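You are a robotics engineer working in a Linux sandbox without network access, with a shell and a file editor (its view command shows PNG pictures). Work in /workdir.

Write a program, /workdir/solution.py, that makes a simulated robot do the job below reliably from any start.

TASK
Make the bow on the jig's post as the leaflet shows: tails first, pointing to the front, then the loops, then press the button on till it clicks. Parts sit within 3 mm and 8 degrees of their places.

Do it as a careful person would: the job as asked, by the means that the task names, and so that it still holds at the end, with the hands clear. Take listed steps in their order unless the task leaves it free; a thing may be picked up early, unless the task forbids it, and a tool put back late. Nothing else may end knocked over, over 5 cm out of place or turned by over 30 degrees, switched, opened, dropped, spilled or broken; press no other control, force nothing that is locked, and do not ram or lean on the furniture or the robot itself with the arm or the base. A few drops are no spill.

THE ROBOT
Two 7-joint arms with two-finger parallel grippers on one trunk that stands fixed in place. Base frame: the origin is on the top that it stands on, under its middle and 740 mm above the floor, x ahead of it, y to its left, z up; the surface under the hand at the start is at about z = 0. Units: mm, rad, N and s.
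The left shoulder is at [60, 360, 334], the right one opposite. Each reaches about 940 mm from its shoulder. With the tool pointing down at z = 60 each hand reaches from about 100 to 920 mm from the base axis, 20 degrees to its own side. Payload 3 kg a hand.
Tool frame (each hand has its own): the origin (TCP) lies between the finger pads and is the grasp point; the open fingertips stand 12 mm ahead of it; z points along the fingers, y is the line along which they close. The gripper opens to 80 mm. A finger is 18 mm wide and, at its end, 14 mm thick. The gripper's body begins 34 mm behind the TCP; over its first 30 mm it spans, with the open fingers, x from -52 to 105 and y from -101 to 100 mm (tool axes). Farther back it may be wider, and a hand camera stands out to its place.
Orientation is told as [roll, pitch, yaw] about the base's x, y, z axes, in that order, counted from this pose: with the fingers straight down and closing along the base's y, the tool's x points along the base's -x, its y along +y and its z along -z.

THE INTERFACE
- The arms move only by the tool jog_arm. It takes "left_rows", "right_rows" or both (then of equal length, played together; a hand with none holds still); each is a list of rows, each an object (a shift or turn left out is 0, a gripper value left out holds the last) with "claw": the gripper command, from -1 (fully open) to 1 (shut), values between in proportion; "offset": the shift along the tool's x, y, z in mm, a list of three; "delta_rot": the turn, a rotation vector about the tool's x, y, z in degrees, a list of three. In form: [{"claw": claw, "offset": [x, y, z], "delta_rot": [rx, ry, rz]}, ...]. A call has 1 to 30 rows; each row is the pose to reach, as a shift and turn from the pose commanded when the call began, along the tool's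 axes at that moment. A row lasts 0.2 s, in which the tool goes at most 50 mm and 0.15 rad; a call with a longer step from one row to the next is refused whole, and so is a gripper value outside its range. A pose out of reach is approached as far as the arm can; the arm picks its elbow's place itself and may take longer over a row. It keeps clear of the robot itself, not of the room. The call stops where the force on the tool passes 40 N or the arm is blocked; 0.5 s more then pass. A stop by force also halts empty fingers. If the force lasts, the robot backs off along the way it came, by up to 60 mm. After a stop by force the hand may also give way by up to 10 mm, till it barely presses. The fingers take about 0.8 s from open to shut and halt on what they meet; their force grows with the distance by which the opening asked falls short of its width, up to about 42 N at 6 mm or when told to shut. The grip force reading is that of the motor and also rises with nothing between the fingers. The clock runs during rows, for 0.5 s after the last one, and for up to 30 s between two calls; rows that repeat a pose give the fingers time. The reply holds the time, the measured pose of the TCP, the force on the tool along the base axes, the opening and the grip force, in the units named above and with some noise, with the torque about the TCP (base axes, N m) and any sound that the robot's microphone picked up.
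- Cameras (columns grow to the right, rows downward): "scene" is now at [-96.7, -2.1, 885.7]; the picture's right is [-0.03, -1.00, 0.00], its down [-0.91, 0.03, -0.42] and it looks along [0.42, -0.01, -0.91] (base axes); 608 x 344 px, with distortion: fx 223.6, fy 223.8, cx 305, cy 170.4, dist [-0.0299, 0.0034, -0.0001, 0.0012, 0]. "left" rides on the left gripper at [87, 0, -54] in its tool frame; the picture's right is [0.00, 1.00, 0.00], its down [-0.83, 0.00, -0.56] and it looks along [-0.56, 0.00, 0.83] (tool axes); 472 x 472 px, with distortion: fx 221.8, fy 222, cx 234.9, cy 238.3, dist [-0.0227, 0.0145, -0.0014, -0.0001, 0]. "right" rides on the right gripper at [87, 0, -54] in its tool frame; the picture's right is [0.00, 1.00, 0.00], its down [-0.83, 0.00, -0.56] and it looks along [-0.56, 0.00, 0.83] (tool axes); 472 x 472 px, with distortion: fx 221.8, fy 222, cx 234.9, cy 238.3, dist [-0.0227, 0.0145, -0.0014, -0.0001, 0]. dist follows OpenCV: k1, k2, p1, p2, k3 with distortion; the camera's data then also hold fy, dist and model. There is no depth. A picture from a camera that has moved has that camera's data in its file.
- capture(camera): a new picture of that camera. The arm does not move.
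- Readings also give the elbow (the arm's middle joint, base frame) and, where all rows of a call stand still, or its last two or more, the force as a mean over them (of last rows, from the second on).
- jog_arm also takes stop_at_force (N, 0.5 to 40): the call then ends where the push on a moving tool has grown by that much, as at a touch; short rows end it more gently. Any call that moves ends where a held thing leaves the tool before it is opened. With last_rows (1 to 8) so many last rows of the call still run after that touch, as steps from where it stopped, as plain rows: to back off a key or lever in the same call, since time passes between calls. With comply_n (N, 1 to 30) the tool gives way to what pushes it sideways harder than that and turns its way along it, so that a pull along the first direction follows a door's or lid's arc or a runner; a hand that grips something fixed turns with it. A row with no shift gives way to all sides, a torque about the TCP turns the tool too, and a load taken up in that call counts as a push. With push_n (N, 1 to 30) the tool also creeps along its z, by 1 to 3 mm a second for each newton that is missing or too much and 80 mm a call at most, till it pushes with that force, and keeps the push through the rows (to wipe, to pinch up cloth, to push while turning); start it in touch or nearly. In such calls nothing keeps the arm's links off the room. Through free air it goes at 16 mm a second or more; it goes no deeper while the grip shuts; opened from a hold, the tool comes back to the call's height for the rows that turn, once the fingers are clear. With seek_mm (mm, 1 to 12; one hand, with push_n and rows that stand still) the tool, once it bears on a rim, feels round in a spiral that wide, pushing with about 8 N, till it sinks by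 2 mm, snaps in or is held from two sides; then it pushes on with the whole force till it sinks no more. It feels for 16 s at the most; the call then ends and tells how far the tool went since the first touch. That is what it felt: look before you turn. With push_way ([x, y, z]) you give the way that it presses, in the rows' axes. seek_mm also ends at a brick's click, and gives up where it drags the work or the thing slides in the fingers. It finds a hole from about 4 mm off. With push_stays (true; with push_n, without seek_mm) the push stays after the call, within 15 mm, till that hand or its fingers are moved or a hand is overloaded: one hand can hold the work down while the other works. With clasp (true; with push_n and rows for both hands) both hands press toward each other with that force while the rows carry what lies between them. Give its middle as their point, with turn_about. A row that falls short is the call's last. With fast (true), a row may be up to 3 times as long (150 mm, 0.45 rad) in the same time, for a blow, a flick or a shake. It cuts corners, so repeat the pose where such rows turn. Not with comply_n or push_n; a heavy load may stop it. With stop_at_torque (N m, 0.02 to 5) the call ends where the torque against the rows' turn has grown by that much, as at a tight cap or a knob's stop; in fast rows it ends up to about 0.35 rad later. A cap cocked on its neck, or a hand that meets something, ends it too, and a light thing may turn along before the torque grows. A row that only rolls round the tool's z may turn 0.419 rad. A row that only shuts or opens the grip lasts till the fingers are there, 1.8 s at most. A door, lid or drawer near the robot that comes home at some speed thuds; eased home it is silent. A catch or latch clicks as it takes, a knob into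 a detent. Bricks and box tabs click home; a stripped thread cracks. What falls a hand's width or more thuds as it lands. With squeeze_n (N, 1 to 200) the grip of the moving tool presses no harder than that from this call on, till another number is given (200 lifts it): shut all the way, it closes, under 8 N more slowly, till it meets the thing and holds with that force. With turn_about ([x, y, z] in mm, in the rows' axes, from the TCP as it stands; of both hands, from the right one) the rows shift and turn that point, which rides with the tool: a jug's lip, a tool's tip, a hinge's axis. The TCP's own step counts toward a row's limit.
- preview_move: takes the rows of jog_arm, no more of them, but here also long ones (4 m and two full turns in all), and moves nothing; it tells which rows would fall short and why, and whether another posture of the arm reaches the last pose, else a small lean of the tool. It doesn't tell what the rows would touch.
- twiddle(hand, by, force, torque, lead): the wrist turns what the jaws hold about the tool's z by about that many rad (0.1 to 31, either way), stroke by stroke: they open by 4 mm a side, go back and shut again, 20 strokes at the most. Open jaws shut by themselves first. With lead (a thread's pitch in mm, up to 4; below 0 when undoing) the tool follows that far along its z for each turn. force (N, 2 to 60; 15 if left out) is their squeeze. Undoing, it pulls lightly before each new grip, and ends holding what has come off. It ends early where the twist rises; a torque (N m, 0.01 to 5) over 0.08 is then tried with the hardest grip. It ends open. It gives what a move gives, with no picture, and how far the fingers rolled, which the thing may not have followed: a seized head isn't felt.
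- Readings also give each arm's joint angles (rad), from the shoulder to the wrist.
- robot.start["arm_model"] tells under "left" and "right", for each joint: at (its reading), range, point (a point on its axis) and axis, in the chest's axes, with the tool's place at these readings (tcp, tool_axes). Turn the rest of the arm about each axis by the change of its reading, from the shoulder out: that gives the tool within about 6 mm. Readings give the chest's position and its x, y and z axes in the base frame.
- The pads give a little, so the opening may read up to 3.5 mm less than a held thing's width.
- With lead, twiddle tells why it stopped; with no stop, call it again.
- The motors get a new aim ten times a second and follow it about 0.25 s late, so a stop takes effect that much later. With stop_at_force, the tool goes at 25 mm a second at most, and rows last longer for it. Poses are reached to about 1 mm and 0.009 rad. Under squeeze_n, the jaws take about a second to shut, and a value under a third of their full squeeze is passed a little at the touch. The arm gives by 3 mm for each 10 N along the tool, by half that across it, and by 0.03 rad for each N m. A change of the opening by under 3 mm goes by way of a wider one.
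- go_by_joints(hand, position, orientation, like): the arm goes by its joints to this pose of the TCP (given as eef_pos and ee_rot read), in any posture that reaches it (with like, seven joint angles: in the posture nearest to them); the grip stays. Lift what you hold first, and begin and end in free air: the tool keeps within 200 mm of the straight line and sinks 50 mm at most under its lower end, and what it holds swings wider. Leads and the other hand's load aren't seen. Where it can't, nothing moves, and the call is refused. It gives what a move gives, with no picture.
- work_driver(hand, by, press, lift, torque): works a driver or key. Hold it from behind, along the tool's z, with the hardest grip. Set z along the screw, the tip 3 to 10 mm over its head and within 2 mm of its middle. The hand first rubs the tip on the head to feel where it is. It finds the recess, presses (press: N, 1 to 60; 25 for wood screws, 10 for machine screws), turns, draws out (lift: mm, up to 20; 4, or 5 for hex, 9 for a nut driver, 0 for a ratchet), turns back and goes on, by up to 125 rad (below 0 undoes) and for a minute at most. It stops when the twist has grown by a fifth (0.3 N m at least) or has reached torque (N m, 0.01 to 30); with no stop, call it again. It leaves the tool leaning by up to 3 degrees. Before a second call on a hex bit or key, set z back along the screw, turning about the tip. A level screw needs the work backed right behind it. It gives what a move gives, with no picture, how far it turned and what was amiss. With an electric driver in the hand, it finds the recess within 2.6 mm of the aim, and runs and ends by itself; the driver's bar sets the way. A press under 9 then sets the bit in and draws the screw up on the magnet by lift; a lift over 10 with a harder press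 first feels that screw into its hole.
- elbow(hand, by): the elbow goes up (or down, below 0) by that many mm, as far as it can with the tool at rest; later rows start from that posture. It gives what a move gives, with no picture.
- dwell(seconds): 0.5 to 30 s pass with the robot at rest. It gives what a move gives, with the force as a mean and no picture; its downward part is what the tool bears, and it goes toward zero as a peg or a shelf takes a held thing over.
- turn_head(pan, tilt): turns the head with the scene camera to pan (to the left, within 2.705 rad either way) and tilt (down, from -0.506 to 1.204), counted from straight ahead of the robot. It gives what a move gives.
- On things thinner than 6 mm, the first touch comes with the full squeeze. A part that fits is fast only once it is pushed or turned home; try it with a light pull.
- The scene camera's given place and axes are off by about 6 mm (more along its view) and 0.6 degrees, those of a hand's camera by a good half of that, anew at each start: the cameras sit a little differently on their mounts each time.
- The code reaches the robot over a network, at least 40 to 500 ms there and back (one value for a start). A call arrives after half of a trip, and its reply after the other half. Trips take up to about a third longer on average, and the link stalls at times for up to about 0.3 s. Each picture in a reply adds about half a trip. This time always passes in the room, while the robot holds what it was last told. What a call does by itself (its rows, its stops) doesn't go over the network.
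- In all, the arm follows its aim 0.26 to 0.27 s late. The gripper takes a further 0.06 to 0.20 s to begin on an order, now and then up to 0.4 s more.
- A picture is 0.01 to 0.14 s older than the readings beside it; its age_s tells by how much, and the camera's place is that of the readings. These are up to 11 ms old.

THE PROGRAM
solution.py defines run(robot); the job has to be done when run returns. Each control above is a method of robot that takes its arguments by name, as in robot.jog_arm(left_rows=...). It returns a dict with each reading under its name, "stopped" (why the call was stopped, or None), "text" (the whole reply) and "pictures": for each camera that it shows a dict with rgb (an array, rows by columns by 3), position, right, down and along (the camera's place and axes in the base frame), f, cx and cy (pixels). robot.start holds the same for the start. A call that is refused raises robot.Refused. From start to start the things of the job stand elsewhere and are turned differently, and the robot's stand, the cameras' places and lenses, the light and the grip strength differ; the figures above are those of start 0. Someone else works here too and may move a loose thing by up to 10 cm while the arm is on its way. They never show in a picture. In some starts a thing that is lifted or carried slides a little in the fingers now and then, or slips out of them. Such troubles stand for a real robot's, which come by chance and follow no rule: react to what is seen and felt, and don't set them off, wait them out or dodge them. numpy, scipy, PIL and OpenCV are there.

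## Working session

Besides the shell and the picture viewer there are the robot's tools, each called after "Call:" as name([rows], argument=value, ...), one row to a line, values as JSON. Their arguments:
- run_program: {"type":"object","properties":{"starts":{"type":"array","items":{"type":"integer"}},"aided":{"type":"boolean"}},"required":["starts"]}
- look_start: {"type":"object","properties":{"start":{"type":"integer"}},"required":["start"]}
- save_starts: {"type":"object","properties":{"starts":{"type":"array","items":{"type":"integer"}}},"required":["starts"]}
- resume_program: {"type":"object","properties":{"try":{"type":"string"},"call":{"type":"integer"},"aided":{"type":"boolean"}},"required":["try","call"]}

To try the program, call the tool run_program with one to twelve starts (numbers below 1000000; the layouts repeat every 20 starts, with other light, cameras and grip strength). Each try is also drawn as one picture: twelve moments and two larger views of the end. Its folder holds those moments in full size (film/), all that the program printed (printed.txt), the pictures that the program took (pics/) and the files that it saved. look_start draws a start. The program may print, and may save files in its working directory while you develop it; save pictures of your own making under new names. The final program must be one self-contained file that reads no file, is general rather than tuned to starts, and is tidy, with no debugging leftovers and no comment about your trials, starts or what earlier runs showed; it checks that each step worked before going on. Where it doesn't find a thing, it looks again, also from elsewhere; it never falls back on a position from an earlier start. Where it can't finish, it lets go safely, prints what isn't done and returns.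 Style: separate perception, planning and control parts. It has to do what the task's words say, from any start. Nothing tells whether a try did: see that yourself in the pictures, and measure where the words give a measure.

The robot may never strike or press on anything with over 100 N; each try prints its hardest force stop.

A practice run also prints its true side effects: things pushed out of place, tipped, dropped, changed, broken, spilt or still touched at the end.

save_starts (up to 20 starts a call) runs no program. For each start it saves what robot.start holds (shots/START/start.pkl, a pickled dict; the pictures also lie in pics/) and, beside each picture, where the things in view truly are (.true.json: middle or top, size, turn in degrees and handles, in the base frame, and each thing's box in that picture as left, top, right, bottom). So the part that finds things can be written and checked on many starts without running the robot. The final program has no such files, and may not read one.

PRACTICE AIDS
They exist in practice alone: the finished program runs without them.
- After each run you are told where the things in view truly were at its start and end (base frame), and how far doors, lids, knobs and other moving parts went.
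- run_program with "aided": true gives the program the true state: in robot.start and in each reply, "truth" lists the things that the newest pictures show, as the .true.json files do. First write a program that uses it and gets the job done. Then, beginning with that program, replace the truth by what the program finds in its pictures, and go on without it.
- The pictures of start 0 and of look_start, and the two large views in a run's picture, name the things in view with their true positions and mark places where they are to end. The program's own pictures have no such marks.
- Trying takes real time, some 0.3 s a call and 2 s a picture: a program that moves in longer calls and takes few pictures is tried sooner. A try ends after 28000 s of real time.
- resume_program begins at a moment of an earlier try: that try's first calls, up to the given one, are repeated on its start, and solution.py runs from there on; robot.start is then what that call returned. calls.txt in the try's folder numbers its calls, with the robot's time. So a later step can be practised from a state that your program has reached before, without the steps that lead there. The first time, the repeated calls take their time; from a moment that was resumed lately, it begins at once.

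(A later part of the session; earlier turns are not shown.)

```bash
cd /workdir; wc -l dev/src/*; cat dev/build.sh; cat dev/sub.py
```

```text
   439 dev/src/a_model.py
   528 dev/src/b_perception.py
   557 dev/src/c_plan.py
   213 dev/src/d_control.py
   385 dev/src/e_task.py
   163 dev/src/e_task0.py
  2285 total
#!/bin/bash
# build.sh [dev [rig-file]]
cd /workdir/dev/src
cat a_model.py b_perception.py c_plan.py d_control.py e_task.py > /workdir/solution.py
[ -n "$1" ] && cat ../spy.py $2 >> /workdir/solution.py
python3 -m py_compile /workdir/solution.py && wc -l /workdir/solution.py
def sub(path, old, new):
    path='/workdir/dev/src/'+path if '/' not in path else path
    s=open(path).read(); assert s.count(old)==1, (path, s.count(old), old); open(path,'w').write(s.replace(old,new))
def between(path, a, b, new):
    path='/workdir/dev/src/'+path if '/' not in path else path
    s=open(path).read(); assert s.count(a)==1,(s.count(a),a); i=s.index(a); j=s.index(b,i+1) if b else len(s); open(path,'w').write(s[:i]+new+s[j:])
```

```bash
cd /workdir; cat dev/src/e_task.py
```

```text
# ======================================================================================
# The task
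# ======================================================================================

SURVEY_HEIGHT, SEARCH_HEIGHT, INSPECTION_HEIGHT = 380.0, 300.0, 220.0
SEARCH_PLACES = np.array([(x, sign * y, 0) for x, y in ((-130, 260), (110, 300), (0, 500)) for sign in (1, -1)]
                         + [(-120, 0, 0)], float)
SHIFT_AND_TURN, TURN_ONLY = (0.5, 0.5, 0, 1, 0, 0), (0, 0, 0, 1, 0, 0)
ATTEMPTS = 14
STRAY_LIMIT = 7.0       # a hand that is so far off its aim has missed the post
HEADING_AIM, HEADING_LIMIT = 3.0, 8.0


def needed(result, failure):
    if result is None:
        raise GiveUp(failure)
    return result


class Scout:
    """Takes the cameras to where they can see, and keeps the world up to date."""

    def __init__(self, pilot):
        self.pilot, self.world = pilot, pilot.world

    def survey(self):
        """Find the jig, the leaflet, the wall and the parts."""
        world, arms, pictures = self.world, self.pilot.arms, self.pilot.link.readings["pictures"]
        first_views = [arm.view(pictures[side]) for side, arm in arms.items()]
        for arm in arms.values():
            arm.follow([Pose(at_height(arm.tcp, SURVEY_HEIGHT), arm.pose.yaw, 0.0)], opening=OPEN)
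        rough = world.board = needed(first(find_board([view]) for view in self.scene_views(pictures["scene"])),
                                     "the jig wasn't found")
        for side in sorted(SIDES, key=lambda side: -SIDES[side] * rough.centre[1]):
            beside_jig = rough.to_world(np.array([20, 290 * SIDES[side], 0]))
            self.pilot.go(arms[side], lookout(side, beside_jig, SURVEY_HEIGHT))
        views = [arm.view() for arm in arms.values()]
        for view, first_view in zip(views, first_views):
            view.camera.mount = find_mount([first_view, view])
            view.camera.wood = find_wood(view)

        def glances(*places):
            yield views
            yield from ([view] for view in self.views_of(rough.to_world(np.array(places)), SURVEY_HEIGHT))

        board = first(fit_board(seen, rough, 24) for seen in glances((0, 60, 0), (0, -60, 0)))
        world.board = needed(board, "the jig's post wasn't found")
        world.post = Column(board.centre, POST_RADIUS, POST_TOP)
        leaflet = first(find_leaflet(seen, board) for seen in glances((80, 0, 0), (80, 200, 0), (80, -200, 0)))
        world.leaflet = needed(leaflet, "the leaflet wasn't found")
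        world.wall = find_wall(views, board, world.leaflet)
        world.loose = find_parts(views, world, RECIPE)
        self.search(RECIPE, board.to_world(SEARCH_PLACES))
        world.first_places = [part.base for part in world.loose.values()]
        self.measure_post()

    def scene_views(self, picture):
        """The head's view as it was, then with the arms apart and the head turned."""
        camera = Camera(None)
        yield View(picture, camera)
        for side, arm in self.pilot.arms.items():
            self.pilot.go(arm, Pose(at_height(SHOULDERS[side] + (380, 60 * SIDES[side], 0), SURVEY_HEIGHT), 0.0, 0.0))
        for pan in (0.0, 0.4, -0.4):
            self.pilot.link.act("turn_head", pan=pan, tilt=1.05)
            yield View(self.pilot.link.picture("scene"), camera)

    def view_from(self, side, pose):
        arm = self.pilot.free_arm(side, pose.tcp)
        return arm.view() if self.pilot.go(arm, pose) else None

    def views_of(self, places, height):
        """A view from above on each of the places that a hand can get over."""
        for place in places:
            view = first(self.view_from(side, pose) for side, pose in lookouts(self.world, place, height)[:3])
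            if view is not None:
                yield view

    def measure_post(self):
        """Place the post from close by, by its flanks and by the plate at its foot."""
        world = self.world
        for side in sorted(SIDES, key=lambda side: -SIDES[side] * world.post.centre[1]):
            views = [view for pose in post_lookouts(world, side) if (view := self.view_from(side, pose))]
            board = fit_board(views, world.board, 6) if len(views) > 1 else None
            if board is not None:
                flanks = fit_post(views, board)
                centre = board.centre if flanks is None else (board.centre + flanks) / 2
                world.board, world.post = replace(board, centre=centre), replace(world.post, centre=centre)
                return
        raise GiveUp("the jig's post wasn't seen from close by")

    def search(self, kinds, places):
        """Look at the places till none of these parts is missing."""
        views = self.views_of(places, SEARCH_HEIGHT)
        while (missing := [kind for kind in kinds if kind not in self.world.loose]) and (view := next(views, None)):
            self.world.loose.update(find_parts([view], self.world, missing))

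    def find_again(self, kind, place):
        """Find a part that is not where it should be, however it lies; it was last known to be near that place."""
        self.world.loose.pop(kind, None)
        others = sorted(self.world.board.to_world(SEARCH_PLACES), key=lambda other: flat_distance(other, place))
        part = first(self.inspect(kind, at_height(spot, 0)) for spot in (place, *others))
        if part is not None and not part.on_table and flat_distance(part.base, place) > 90:
            part = self.inspect(kind, at_height(part.base, 0)) or part
        self.world.loose[kind] = needed(part, f"the {kind.name} couldn't be found")
        return part

    def find_dropped(self, kind, place):
        """Find a part that has got away; if it has dropped down the post onto its seat, it may stay there."""
        part, seat = self.find_again(kind, place), self.world.seated(kind)
        if kind.bands and np.linalg.norm(part.base - seat.base) < 6:
            self.world.stack(replace(seat, heading=part.heading))

    def inspect(self, kind, place):
        views = list(self.views_of([place + (0, 70, 0), place - (0, 70, 0)], INSPECTION_HEIGHT))
        return find_resting(views, self.world, kind, place) if len(views) > 1 else None

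    def recheck(self, arm, part):
        """Look at a part on the table from the hand over it; returns it as it lies now, or None if it isn't there."""
        found = find_from_close(arm.view(), self.world, part)
        self.world.loose.update(found)
        return found.get(part.kind)

    def on_post(self, kind, arm):
        """The part as it sits on the post, seen from that hand or else from above; or None."""
        seat = self.world.seated(kind)
        places = seat.base + np.array([(0, 0, 0), (-40, 40, 0)])
        views = itertools.chain([arm.view()], self.views_of(places, 210))
        return first(measure_part(view, seat, TURN_ONLY, kind.period / 2) for view in views)

    def review_bow(self):
        """Measure from above, top down, how the ribbon parts on the post are turned."""
        stacked = self.world.stacked
        for view in itertools.islice(self.views_of([self.world.post.centre], INSPECTION_HEIGHT), 1):
            covers = []
            for kind, part in reversed(list(stacked.items())):
                if kind.bands:
                    swing = 30 if covers else kind.period / 2
                    stacked[kind] = measure_part(view, part, TURN_ONLY, swing, covers) or part
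                covers.append(stacked[kind])


class Builder:
    """Puts the parts on the post one by one, and checks each step."""

    def __init__(self, robot):
        self.world, self.hold = World(), None
        self.bow_in_doubt = False       # after a mishap, which may have turned the top part
        self.pilot = Pilot(robot, self.world)
        self.scout, self.arms = Scout(self.pilot), self.pilot.arms

    def build(self):
        self.scout.survey()
        for kind in RECIPE:
            self.add(kind)
        self.scout.review_bow()

    def add(self, kind):
        world, failed = self.world, []
        for arm in self.arms.values():
            if arm.swing > 1.2:
                self.pilot.park(arm, world.post.centre[1])
        for _ in range(ATTEMPTS):
            if kind not in world.loose:
                self.scout.find_again(kind, world.post.centre)
            part = world.loose[kind]
            if self.bow_in_doubt and part.on_table:
                self.straighten()
            plan = self.approach(part, failed)
            if plan is not None and not self.carry_out(plan):
                failed.append(plan)
                if not part.on_table:
                    self.scout.find_again(kind, part.base)
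            if kind in world.stacked:
                return self.align(kind)
        raise GiveUp(f"the {kind.name} didn't go on the post")

    def approach(self, part, failed):
        """Bring a hand over the part; returns the plan to go on with, or None if there has to be a new one."""
        world = self.world
        for plan in Planner(world, part.kind, failed).plans(part):
            arm = self.arms[plan.side]
            if self.hover(plan):
                if part.on_table or part.is_toppled:
                    seen = self.scout.recheck(arm, part)
                    if seen is None:
                        seen = self.scout.find_again(part.kind, part.base)
                        if not (seen.is_near(part) and self.hover(plan)):
                            return None
                    plan = plan.updated(seen)
                    if not seen.is_near(part) or not hand_fits(world, plan.side, plan.grasp, plan.part, TIGHT):
                        return None
                if not plan.grasp.width or any(map(arm.can_follow, errands(world, plan))):
                    return plan
            failed.append(plan)
        raise GiveUp(f"no hand can take the {part.kind.name}")

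    def hover(self, plan):
        arm = self.pilot.free_arm(plan.side, self.world.post.centre, plan.part.base, plan.goal.base)
        return self.pilot.go(arm, plan.grip.shifted(z=HOVER))

    def carry_out(self, plan):
        """Returns False if the plan itself proved bad; a part that slips out is looked for again."""
        arm, kind = self.arms[plan.side], plan.part.kind
        if not self.lower_to(arm, plan.grip, plan.grasp):
            return False
        if not plan.grasp.width:
            return self.slide(arm, plan)
        if not self.take(arm, plan):
            return False
        done = self.carry(arm, plan) and (self.seat(arm, plan) if plan.onto_post else self.put_down(arm, plan.goal))
        if self.hold is not None and not arm.holds:
            self.recover(arm, kind)
            return True
        if not done:
            self.bow_in_doubt = True
            self.put_back(arm, plan.part)
        elif plan.part.is_toppled:
            self.scout.find_again(kind, plan.goal.base)
        return done

    def lower_to(self, arm, grip, grasp):
        """Feel down to the pose with the fingers apart; goes back up if they land on something."""
        start = arm.pose
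        if (arm.follow([grip.shifted(z=30)], step=10, opening=grasp.opening) and arm.settle(grip.shifted(z=22))
                and arm.feel_down(grip, 4) < 3.5):
            return True
        arm.follow([replace(arm.pose, tcp=at_height(arm.tcp, start.tcp[2]))], step=10)
        return False

    def slide(self, arm, plan):
        way = unit(plan.goal.base - plan.part.base)
        arrived = arm.follow([plan.grasp.pose(plan.side, plan.goal).shifted(*6 * way)], step=4, stop_at_force=8)
        arm.follow([arm.pose.shifted(*-5 * way)])
        arm.rise(HOVER)
        self.scout.find_again(plan.part.kind, plan.goal.base)
        return arrived

    def take(self, arm, plan):
        """Shut the fingers, and see how the part has settled between them."""
        arm.shut(BUTTON_SQUEEZE if plan.part.kind is BUTTON else HUB_SQUEEZE)
        if abs(arm.opening - plan.grasp.width) > 5:
            arm.open(plan.grasp.opening)
            arm.rise(HOVER)
            return False
        self.hold = Hold(arm.side, arm.pose, plan.part)
        if plan.grasp.on_hub:
            seen = measure_part(arm.view(), self.hold.centred().part, SHIFT_AND_TURN, leeway=3)
            self.hold = Hold(arm.side, arm.pose, seen or plan.part).centred()
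        return True

    def carry(self, arm, plan):
        arm.rise(HOVER)
        return self.pilot.go(arm, self.hold.pose_for(plan.goal).shifted(z=plan.descent), self.hold.load)

    def put_down(self, arm, goal):
        """Lower the part from over the goal to the table, and let go."""
        arm.feel_down(self.hold.pose_for(goal).shifted(z=1), 4, 3)
        if not arm.holds:
            return False
        self.world.loose[goal.kind] = replace(goal, heading=self.hold.carried_to(arm.pose).heading)
        self.let_go(arm, HOVER)
        return True

    def put_back(self, arm, part):
        """Return the part to where it was taken from."""
        arm.rise(max(0.0, POST_TOP + POST_GAP - self.hold.carried_to(arm.pose).base[2]))
        hover = self.hold.pose_for(part).shifted(z=HOVER)
        if not (self.pilot.go(arm, hover, self.hold.load) and self.put_down(arm, part)):
            if arm.holds:
                raise GiveUp(f"the {part.kind.name} couldn't be put back")
            self.recover(arm, part.kind)

    def let_go(self, arm, height):
        """Part the fingers a little, draw them up by that height, and only then open them wide."""
        arm.open(arm.opening + 7)
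        self.hold = None
        arm.follow([arm.pose.shifted(z=height)], step=8)
        arm.follow([arm.pose.shifted(z=15)], opening=OPEN)

    def recover(self, arm, kind):
        """Find a part that has slipped out of the fingers."""
        place, self.bow_in_doubt = self.hold.carried_to(arm.pose).base, True
        self.let_go(arm, max(0.0, POST_TOP + 14 - place[2]))
        self.scout.find_dropped(kind, place)

    def seat(self, arm, plan):
        """From over the post, thread the part on and let it go on its seat."""
        kind = plan.part.kind
        if kind.bands:
            self.review_hold(arm)
        aim, arm.heard = self.hold.pose_for(plan.goal), ""
        if not (arm.settle(aim.shifted(z=plan.descent - 3)) and self.thread(arm, aim, plan)):
            return False
        if kind is BUTTON and not self.press_home(arm):
            return False
        self.let_go(arm, max(20.0, POST_TOP + 14 - plan.goal.base[2]))
        seen = plan.goal if kind is BUTTON else self.scout.on_post(kind, arm)
        if seen is None:
            self.scout.find_dropped(kind, plan.goal.base)
        else:
            self.world.stack(seen)
        return True

    def review_hold(self, arm):
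        """Allow for any turn of the part in the fingers."""
        expected = self.hold.carried_to(arm.pose)
        seen = measure_part(arm.view(), expected, SHIFT_AND_TURN, swing=16)
        if seen is not None:
            self.hold = Hold(arm.side, arm.pose, replace(expected, heading=seen.heading))

    def thread(self, arm, aim, plan):
        """Lower the part along the post; where it catches, give way and feel round. Returns whether it got down."""
        goal, short = aim, arm.feel_down(aim, 3.5 if plan.part.kind is BUTTON else 6, 3)
        for attempt in range(5):
            if not arm.holds or flat_distance(arm.tcp, aim.tcp) > STRAY_LIMIT:
                return False
            if short <= 5 or attempt == 4:
                return short <= 5
            if attempt:
                arm.seek_down()
                goal = replace(aim, tcp=at_height(arm.tcp, aim.tcp[2]))
            short = arm.feel_down(goal, 10, 2, comply_n=2)

    def press_home(self, arm):
        """Press the button till it clicks; where no click is heard, a light pull tells whether it is fast."""
        for force in (12, 20, 30):
            if "snap" not in arm.heard:
                arm.feel_down(arm.pose.shifted(z=-8), force, 1.5)
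        return "snap" in arm.heard or not arm.follow([arm.pose.shifted(z=12)], step=1.5, stop_at_force=5) and arm.holds

    def straighten(self):
        """Look at the bow anew, and set its top part right."""
        self.bow_in_doubt = False
        if self.world.stacked:
            self.scout.review_bow()
            self.align(list(self.world.stacked)[-1])

    def align(self, kind):
        """Lift the top part a little by its hub and turn it, if it doesn't point as the leaflet shows."""
        world = self.world
        for attempt in range(3):
            part = world.stacked[kind]
            if not kind.bands or abs(world.turn_needed(part)) <= HEADING_AIM:
                return
            for side, grasp in turning_grasps(world, part)[attempt:attempt + 4]:
                arm, grip = self.pilot.free_arm(side, part.base), grasp.pose(side, part)
                clearance = max(30.0, POST_TOP + 14 - part.base[2])
                if self.pilot.go(arm, grip.shifted(z=clearance + 15)) and self.lower_to(arm, grip, grasp):
                    arm.shut(HUB_SQUEEZE)
                    part = measure_part(arm.view(), part, TURN_ONLY, swing=10) or part
                    hold, turn = Hold(side, arm.pose, part), world.turn_needed(part)
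                    arm.rise(3)
                    arm.follow([hold.pose_for(replace(part, heading=part.heading + share * turn)).shifted(z=3)
                                for share in span(0, 1, 0.1)], stop_at_force=15)
                    self.let_go(arm, clearance)
                    world.stacked[kind] = self.scout.on_post(kind, arm) or hold.carried_to(arm.pose)
                    break

    def faults(self):
        """What is not as the leaflet shows it."""
        stacked = self.world.stacked
        turns = {kind: abs(self.world.turn_needed(part)) for kind, part in stacked.items() if kind.bands}
        return ([f"the {kind.name}: not on the post" for kind in RECIPE if kind not in stacked]
                + [f"the {kind.name}: {turn:.0f} degrees off" for kind, turn in turns.items() if turn > HEADING_LIMIT])

    def withdraw(self):
        """Set down whatever is still held, and take both hands clear."""
        self.pilot.link.calls_left = 60
        for arm in self.arms.values():
            if self.hold is not None and self.hold.side == arm.side:
                arm.feel_down(arm.pose.shifted(z=-self.hold.carried_to(arm.pose).base[2]), 4, 3)
                self.let_go(arm, POST_TOP)
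            if self.world.board is not None:
                self.pilot.park(arm, self.world.board.centre[1])


def run(robot):
    builder = Builder(robot)
    for step in (builder.build, builder.withdraw):
        try:
            step()
        except (GiveUp, robot.Refused) as reason:
            print(f"Stopped: {reason}.")
    faults = builder.faults()
    print("Not done: " + "; ".join(faults) + "." if faults else "The bow is made.")
```

```bash
cd /workdir; cat dev/src/a_model.py
```

```text
"""Make the layered bow: stack its ribbon parts on the jig's post and press the button on.

The file has five parts: models of the things and the hand, perception, planning, control,
and the task that ties them together. Lengths are in mm and angles in degrees; a heading is
counted from the base's x towards its y.
"""
import contextlib
import heapq
import itertools
import math
from dataclasses import dataclass, replace
from functools import cached_property, lru_cache
from typing import NamedTuple

import cv2
import numpy as np
from scipy.spatial.transform import Rotation

# ======================================================================================
# Models
# ======================================================================================

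SIDES = {"left": 1, "right": -1}
SHOULDERS = {"left": np.array([60.0, 360.0, 334.0]), "right": np.array([60.0, -360.0, 334.0])}
FINGERS_DOWN = np.diag([-1.0, 1.0, -1.0])

OPEN = 80.0             # widest opening of the fingers
RED, GREEN, WHITE, TAN, BARE = range(5)
HUB_RADIUS, HUB_HEIGHT = 11.0, 12.0
POST_RADIUS, POST_SHOULDER, POST_TOP = 4.0, 77.0, 91.0
STEM_RADIUS, BALL_RADIUS = 10.5, 12.5       # the button is a ball on a short stem
BALL_CENTRE = np.array([0.0, 0.0, 20.5])
LYING_PITCH = 84.0      # of a button that has fallen on its side


def first(results):
    """The first of the results that is not None; the later ones are not worked out."""
    return next((result for result in results if result is not None), None)


def wrap(angle, period=360.0):
    """The equivalent angle nearest to zero."""
    return (angle + period / 2) % period - period / 2


def heading_of(vector):
    return math.degrees(math.atan2(vector[1], vector[0]))


def about_z(angle):
    c, s = math.cos(math.radians(angle)), math.sin(math.radians(angle))
    return np.array([[c, -s, 0.0], [s, c, 0.0], [0.0, 0.0, 1.0]])


def about_x(angle):
    c, s = math.cos(math.radians(angle)), math.sin(math.radians(angle))
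    return np.array([[1.0, 0.0, 0.0], [0.0, c, -s], [0.0, s, c]])


def about_y(angle):
    c, s = math.cos(math.radians(angle)), math.sin(math.radians(angle))
    return np.array([[c, 0.0, s], [0.0, 1.0, 0.0], [-s, 0.0, c]])


def unit(vector):
    return vector / np.linalg.norm(vector)


def at_height(point, z):
    return np.array([point[0], point[1], z], float)


def grid(*axes):
    """All combinations of the given coordinates, one to a row."""
    return np.stack(np.meshgrid(*axes, indexing="ij"), -1).reshape(-1, len(axes)).astype(float)


def span(low, high, step):
    """Evenly spread values from low to high, at most a step apart."""
    return np.linspace(low, high, max(2, math.ceil(abs(high - low) / step) + 1))


def flat_distance(points, centre):
    return np.hypot(points[..., 0] - centre[0], points[..., 1] - centre[1])


def banded_print(along, across):
    """The ink at each place on a ribbon: along it from the hub's axis, and across it as if unpinched."""
    return np.where(np.abs(across) < 11, GREEN, RED)


def snowflake_print(along, across):
    red = np.abs(across) > 23.6
    for x, y, turn in ((20, 0, 6), (48.5, -25.5, 30), (48.5, 25.5, 30), (79, 0, 47)):
        radius, bearing = np.hypot(along - x, across - y), np.degrees(np.arctan2(across - y, along - x)) - turn
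        feathered = (np.abs(wrap(bearing, 90)) < 22.5) & (radius > 8)
        red |= (radius < 15.5) & (radius * np.abs(np.radians(wrap(bearing, 45))) < np.where(feathered, 2, 0.9))
    return np.where(red, RED, TAN)


def striped_print(along, across):
    stripe = np.searchsorted([17, 24.5, 42], (along + 0.93 * across - 5.25) % 61.5)
    return np.where((stripe % 2 == 0) | (np.abs(across) > 24), RED, WHITE)


def dotted_print(along, across):
    dots = ((20, 0), (33.3, 15), (48, 0), (62, 15), (77.8, 0))
    red = np.any([np.hypot((along - x) / 6.8, (np.abs(across) - y) / 8) < 1 for x, y in dots], axis=0)
    return np.where(red, RED, GREEN)


def lime_print(along, across):
    stripe = np.searchsorted([15.25, 24, 33, 41.75], along + 0.73 * across)
    return np.where(np.abs(across) > 18, RED, np.array([WHITE, GREEN, RED, GREEN, WHITE])[stripe])


@dataclass(frozen=True)
class Kind:
    """One part of the kit: its place in the bow as the leaflet shows it, its shape and its looks."""

    name: str
    heading: float      # in the finished bow, from the jig's own
    seat: float         # height of its underside in the finished bow
    bands: tuple        # directions in which ribbon leaves the hub, from the part's heading
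    reach: float        # length of a band from the hub's axis
    half_width: float
    knee: float         # distance at which a band has its full width
    crest: float        # distance at which a band has its full height
    height: float
    hub_ink: int
    least_likeness: float   # below this correlation with its pattern, a thing is not this part
    printed: object = None
    arch: tuple = ()    # height of a band's face at the STATIONS of its length
    notch: float = 0.0
    STATIONS = (0, 0.3, 0.65, 0.78, 0.87, 0.95, 1)

    @property
    def is_loops(self):
        return self.bands == (0, 180)

    @property
    def period(self):
        """The turn after which the part looks the same."""
        return 180.0 if self.is_loops else 360.0

    def band_half_width(self, along):
        return np.interp(along, [HUB_RADIUS, self.knee], [4.5, self.half_width])

    def band_top(self, along):
        return np.interp(along, [HUB_RADIUS, self.crest], [7.0, self.height])

    def band_face(self, along):
        return np.interp((along - HUB_RADIUS) / (self.reach - HUB_RADIUS), self.STATIONS, self.arch)


LOOP_ARCH = (6, 16.5, 26.2, 27.5, 26.7, 24, 18)
TAILS = Kind("tails", 0, 19, (152, 208), 125, 25, 60, 40, 8, RED, 0.78, banded_print,
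             (6.5, 6.5, 5.6, 4.5, 3, 2, 1.5), 13)
SNOWFLAKE = Kind("snowflake loops", -60, 31, (0, 180), 100, 25, 56, 76, 30, TAN, 0.44, snowflake_print, LOOP_ARCH)
STRIPED = Kind("striped loops", 60, 43, (0, 180), 100, 25, 56, 76, 30, RED, 0.64, striped_print, LOOP_ARCH)
DOTTED = Kind("dotted loops", 0, 55, (0, 180), 90, 25, 50, 68, 30, GREEN, 0.6, dotted_print, LOOP_ARCH)
LIME = Kind("lime loops", 90, 67, (0, 180), 55, 19, 31, 39, 40, GREEN, 0.56, lime_print, (6, 22, 36, 37, 36, 34, 26))
BUTTON = Kind("button", 90, 79.5, (), 12.5, 12.5, 12.5, 12.5, 33, RED, 0.6)
RECIPE = (TAILS, SNOWFLAKE, STRIPED, DOTTED, LIME, BUTTON)


def ball_points(count):
    """Points spread evenly over the button's ball."""
    return BALL_CENTRE + np.array([about_z(137.5 * index) @ (math.sqrt(1 - z * z), 0, z)
                                   for index, z in enumerate(np.linspace(-1, 1, count))]) * BALL_RADIUS


@lru_cache(maxsize=None)
def solids_of(kind):
    """A part as convex solids, each given by its corners."""
    radius = HUB_RADIUS + 0.7 if kind.bands else STEM_RADIUS
    rim = np.array([about_z(turn) @ (radius, 0, 0) for turn in range(0, 360, 20)])
    if kind is BUTTON:
        return [np.vstack([rim, rim + BALL_CENTRE]), ball_points(200)]
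    stations = (HUB_RADIUS, kind.knee, kind.crest, kind.reach)
    corners = np.array([(along, side * kind.band_half_width(along), level * kind.band_top(along))
                        for along, side, level in itertools.product(stations, (-1, 1), (0, 1))])
    return [np.vstack([rim, rim + (0, 0, HUB_HEIGHT)]), *(corners @ about_z(band).T for band in kind.bands)]


@dataclass(frozen=True, eq=False)
class Part:
    """A part as it lies; base is the middle of its hub's underside, and tilt is its pitch and roll."""

    kind: Kind
    base: np.ndarray
    heading: float
    tilt: tuple = (0.0, 0.0)

    @cached_property
    def axes(self):
        return about_z(self.heading) @ about_y(self.tilt[0]) @ about_x(self.tilt[1])

    @property
    def on_table(self):
        return bool(self.base[2] == 0) and not any(self.tilt)

    @property
    def is_toppled(self):
        return self.kind is BUTTON and any(self.tilt)

    @property
    def is_round(self):
        """Whether it is the same in any heading, as the button is when it stands on either end."""
        return self.kind is BUTTON and self.tilt[0] % 180 == 0

    def is_near(self, other):
        turn = 0 if self.is_round else wrap(self.heading - other.heading, self.kind.period)
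        return self.on_table == other.on_table and np.linalg.norm(self.base - other.base) < 8 and abs(turn) < 5

    def to_world(self, local):
        return local @ self.axes.T + self.base

    def levelled(self):
        return Part(self.kind, at_height(self.base, 0), self.heading)

    def rolled_back(self, limit):
        """The part turned about its hub's middle till it is rolled by no more than the limit."""
        part, middle = replace(self, tilt=(self.tilt[0], np.clip(self.tilt[1], -limit, limit))), (0, 0, HUB_HEIGHT / 2)
        return replace(part, base=self.base + (self.axes - part.axes) @ middle)

    def bands_top(self, points, margin, profile=Kind.band_top):
        """Height of the ribbon under each point, the ribbon being widened by the margin."""
        kind, top = self.kind, np.full(points.shape[:-1], -np.inf)
        floor = self.base[2] - (points - self.base)[..., :2] @ self.axes[:2, 2] / self.axes[2, 2]
        for band in kind.bands:
            local = (points - self.base) @ about_z(self.heading + band)
            along, across = local[..., 0], np.abs(local[..., 1])
            inside = ((along > HUB_RADIUS - 1) & (along < kind.reach + margin)
                      & (across < kind.band_half_width(along) + 1.1 * margin))
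            top = np.where(inside, floor + profile(kind, along + margin), top)
        return top

    def top(self, points, margin):
        hub_top = self.base[2] + (HUB_HEIGHT if self.kind.bands else self.kind.height)
        on_hub = flat_distance(points, self.base) < HUB_RADIUS + 1.5 + margin
        return np.maximum(self.bands_top(points, margin), np.where(on_hub, hub_top, -np.inf))

    def solids(self):
        return [self.to_world(solid) for solid in solids_of(self.kind)]

    def underside(self):
        points = [grid([-9, 0, 9], [-9, 0, 9], [0])]
        for band in self.kind.bands:
            strip = grid(span(20, self.kind.reach, 10), span(-1, 1, 0.4), [0])
            strip[:, 1] *= self.kind.band_half_width(strip[:, 0])
            points.append(strip @ about_z(band).T)
        return self.to_world(np.vstack(points))


def button_at(centre, heading, pitch):
    """The button with the centre of its ball at that place; pitched, its top points along the heading."""
    return Part(BUTTON, centre - about_z(heading) @ about_y(pitch) @ BALL_CENTRE, heading, (pitch, 0.0))


def ball_height(pitch):
    """How high the centre of the button's ball is over what it rests on."""
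    return BALL_RADIUS if pitch else BALL_CENTRE[2]


@dataclass(frozen=True, eq=False)
class Column:
    """An upright cylinder: the post, an arm's base or the head's mast."""

    centre: np.ndarray
    radius: float
    height: float

    def top(self, points, margin):
        inside = flat_distance(points, self.centre) < self.radius + margin
        return np.where(inside, self.height, -np.inf)


@dataclass(frozen=True, eq=False)
class Board:
    """The jig's board, placed by the foot of its post; a tab at each side screws it down."""

    centre: np.ndarray
    heading: float
    FRONT, BACK, HALF_WIDTH, HEIGHT = -125.0, 90.0, 130.0, 18.0
    TAB_LENGTH, TAB_HALF_WIDTH, TAB_HEIGHT = 24.0, 12.0, 6.0

    def to_world(self, local):
        return local @ about_z(self.heading).T + self.centre

    def solids(self):
        return [self.to_world(grid([self.FRONT, self.BACK], [-self.HALF_WIDTH, self.HALF_WIDTH], [0, self.HEIGHT]))]

    def top(self, points, margin):
        local = (points - self.centre) @ about_z(self.heading)
        back, beside = local[..., 0], np.abs(local[..., 1]) - self.HALF_WIDTH - margin
        on_board = (back > self.FRONT - margin) & (back < self.BACK + margin) & (beside < 0)
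        on_tab = (np.abs(back) < self.TAB_HALF_WIDTH + margin) & (beside < self.TAB_LENGTH)
        return np.select([on_board, on_tab], [self.HEIGHT, self.TAB_HEIGHT], -np.inf)


@dataclass(frozen=True, eq=False)
class Leaflet:
    """The leaflet leans back from its foot, towards its heading."""

    foot: np.ndarray
    heading: float
    HALF_WIDTH, HEIGHT, DEPTH, RISE = 210.0, 265.0, 195.0, math.tan(math.radians(60))

    def to_world(self, local):
        return local @ about_z(self.heading).T + self.foot

    def solids(self):
        section = ((0, 0), (self.HEIGHT / self.RISE, self.HEIGHT), (self.DEPTH, 0))
        return [self.to_world(np.array([(x, side * self.HALF_WIDTH, z) for x, z in section for side in (-1, 1)]))]

    def top(self, points, margin):
        local = (points - self.foot) @ about_z(self.heading)
        back = local[..., 0] + margin
        inside = ((back > 0) & (back < self.DEPTH + 2 * margin)
                  & (np.abs(local[..., 1]) < self.HALF_WIDTH + margin))
        return np.where(inside, np.minimum(4 + back * self.RISE, self.HEIGHT), -np.inf)


@dataclass(frozen=True, eq=False)
class Wall:
    """The wall behind the table: it stands on that point, across that heading."""

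    foot: np.ndarray
    heading: float

    def distance(self, points):
        return (self.foot - points) @ about_z(self.heading)[:, 0]

    def top(self, points, margin):
        return np.where(self.distance(points) < margin, np.inf, -np.inf)


@dataclass(frozen=True, eq=False)
class Pose:
    """A hand's pose. The hand's body leans towards the yaw, which is not wrapped."""

    tcp: np.ndarray
    yaw: float
    lean: float
    roll: float = 0.0

    @staticmethod
    def from_axes(tcp, axes):
        roll, lean, yaw = Rotation.from_matrix(axes @ FINGERS_DOWN).as_euler("xyz", degrees=True)
        return Pose(tcp, yaw, lean, roll)

    @staticmethod
    def putting(tool_point, place, yaw, lean):
        """The pose in which a point given in the tool's frame lies at that place."""
        return Pose(place - Pose(place, yaw, lean).axes @ tool_point, yaw, lean)

    @cached_property
    def axes(self):
        return about_z(self.yaw) @ about_y(self.lean) @ about_x(self.roll) @ FINGERS_DOWN

    @property
    def wrist(self):
        return self.to_world(np.array([0.0, 0.0, -207.0]))

    def to_world(self, local):
        return local @ self.axes.T + self.tcp

    def to_tool(self, points):
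        return (points - self.tcp) @ self.axes

    def shifted(self, x=0.0, y=0.0, z=0.0):
        return replace(self, tcp=self.tcp + (x, y, z))

    def towards(self, other, share):
        return Pose(self.tcp + share * (other.tcp - self.tcp),
                    self.yaw + share * (other.yaw - self.yaw),
                    self.lean + share * (other.lean - self.lean),
                    self.roll + share * (other.roll - self.roll))


def hand_blocks(opening):
    """The hand as boxes in the tool's frame, each as its ranges of x, y and z."""
    blocks = [((-18, 18), (-96, 96), (-42, -34)), ((-22, 22), (-102, 102), (-62, -42)),
              ((-28, 28), (-102, 102), (-112, -62)), ((-52, -27), (-17, 17), (-83, -46)),
              ((82, 108), (-20, 20), (-84, -50)), ((100, 113), (-20, 20), (-78, -62)),
              ((30, 82), (-10, 10), (-98, -72)), ((-28, 28), (-104, 104), (-160, -112)),
              ((-52, 52), (-52, 52), (-285, -112))]
    for side in (-1, 1):
        blocks += [((-9, 9), (side * opening / 2, side * (opening / 2 + 14)), (-6, 12)),
                   ((-10, 10), (side * (opening / 2 + 3), side * (opening / 2 + 21)), (-18, -6)),
                   ((-11, 11), (side * (opening / 2 + 10), side * (opening / 2 + 27)), (-34, -18))]
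    return blocks


@lru_cache(maxsize=None)
def hand_points(opening, step):
    """Points on the hand's surface; they lie farther apart far from the fingers."""
    clouds = []
    for block in hand_blocks(opening):
        spacing = step * (0.6 if block[2][0] > -35 else 1 if block[2][1] > -60 else 2.5)
        cloud = grid(*(span(low, high, spacing) for low, high in block))
        clouds.append(cloud[((cloud == cloud.min(0)) | (cloud == cloud.max(0))).any(1)])
    return np.vstack(clouds)


class World:
    """What is known of the things on the table."""

    def __init__(self):
        self.board = self.post = self.leaflet = self.wall = None
        self.loose = {}
        self.stacked = {}
        self.first_places = []      # where the parts lay at first, and so where there is table

    def seated(self, kind, turn=0.0, lift=0.0):
        """A part of that kind in its place on the post, or so much turned from it and above it."""
        return Part(kind, at_height(self.post.centre, kind.seat + lift), self.board.heading + kind.heading + turn)

    def stack(self, part):
        self.stacked[part.kind] = part
        self.loose.pop(part.kind, None)

    def turn_needed(self, part):
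        return wrap(self.seated(part.kind).heading - part.heading, part.kind.period)

    @property
    def fixtures(self):
        return [thing for thing in (self.post, self.leaflet, self.wall) if thing]

    @property
    def tall_things(self):
        return [*self.fixtures, *self.stacked.values()]

    def others(self, kind):
        parts = [*self.loose.values(), *self.stacked.values()]
        return [part for part in parts if part.kind is not kind]
```

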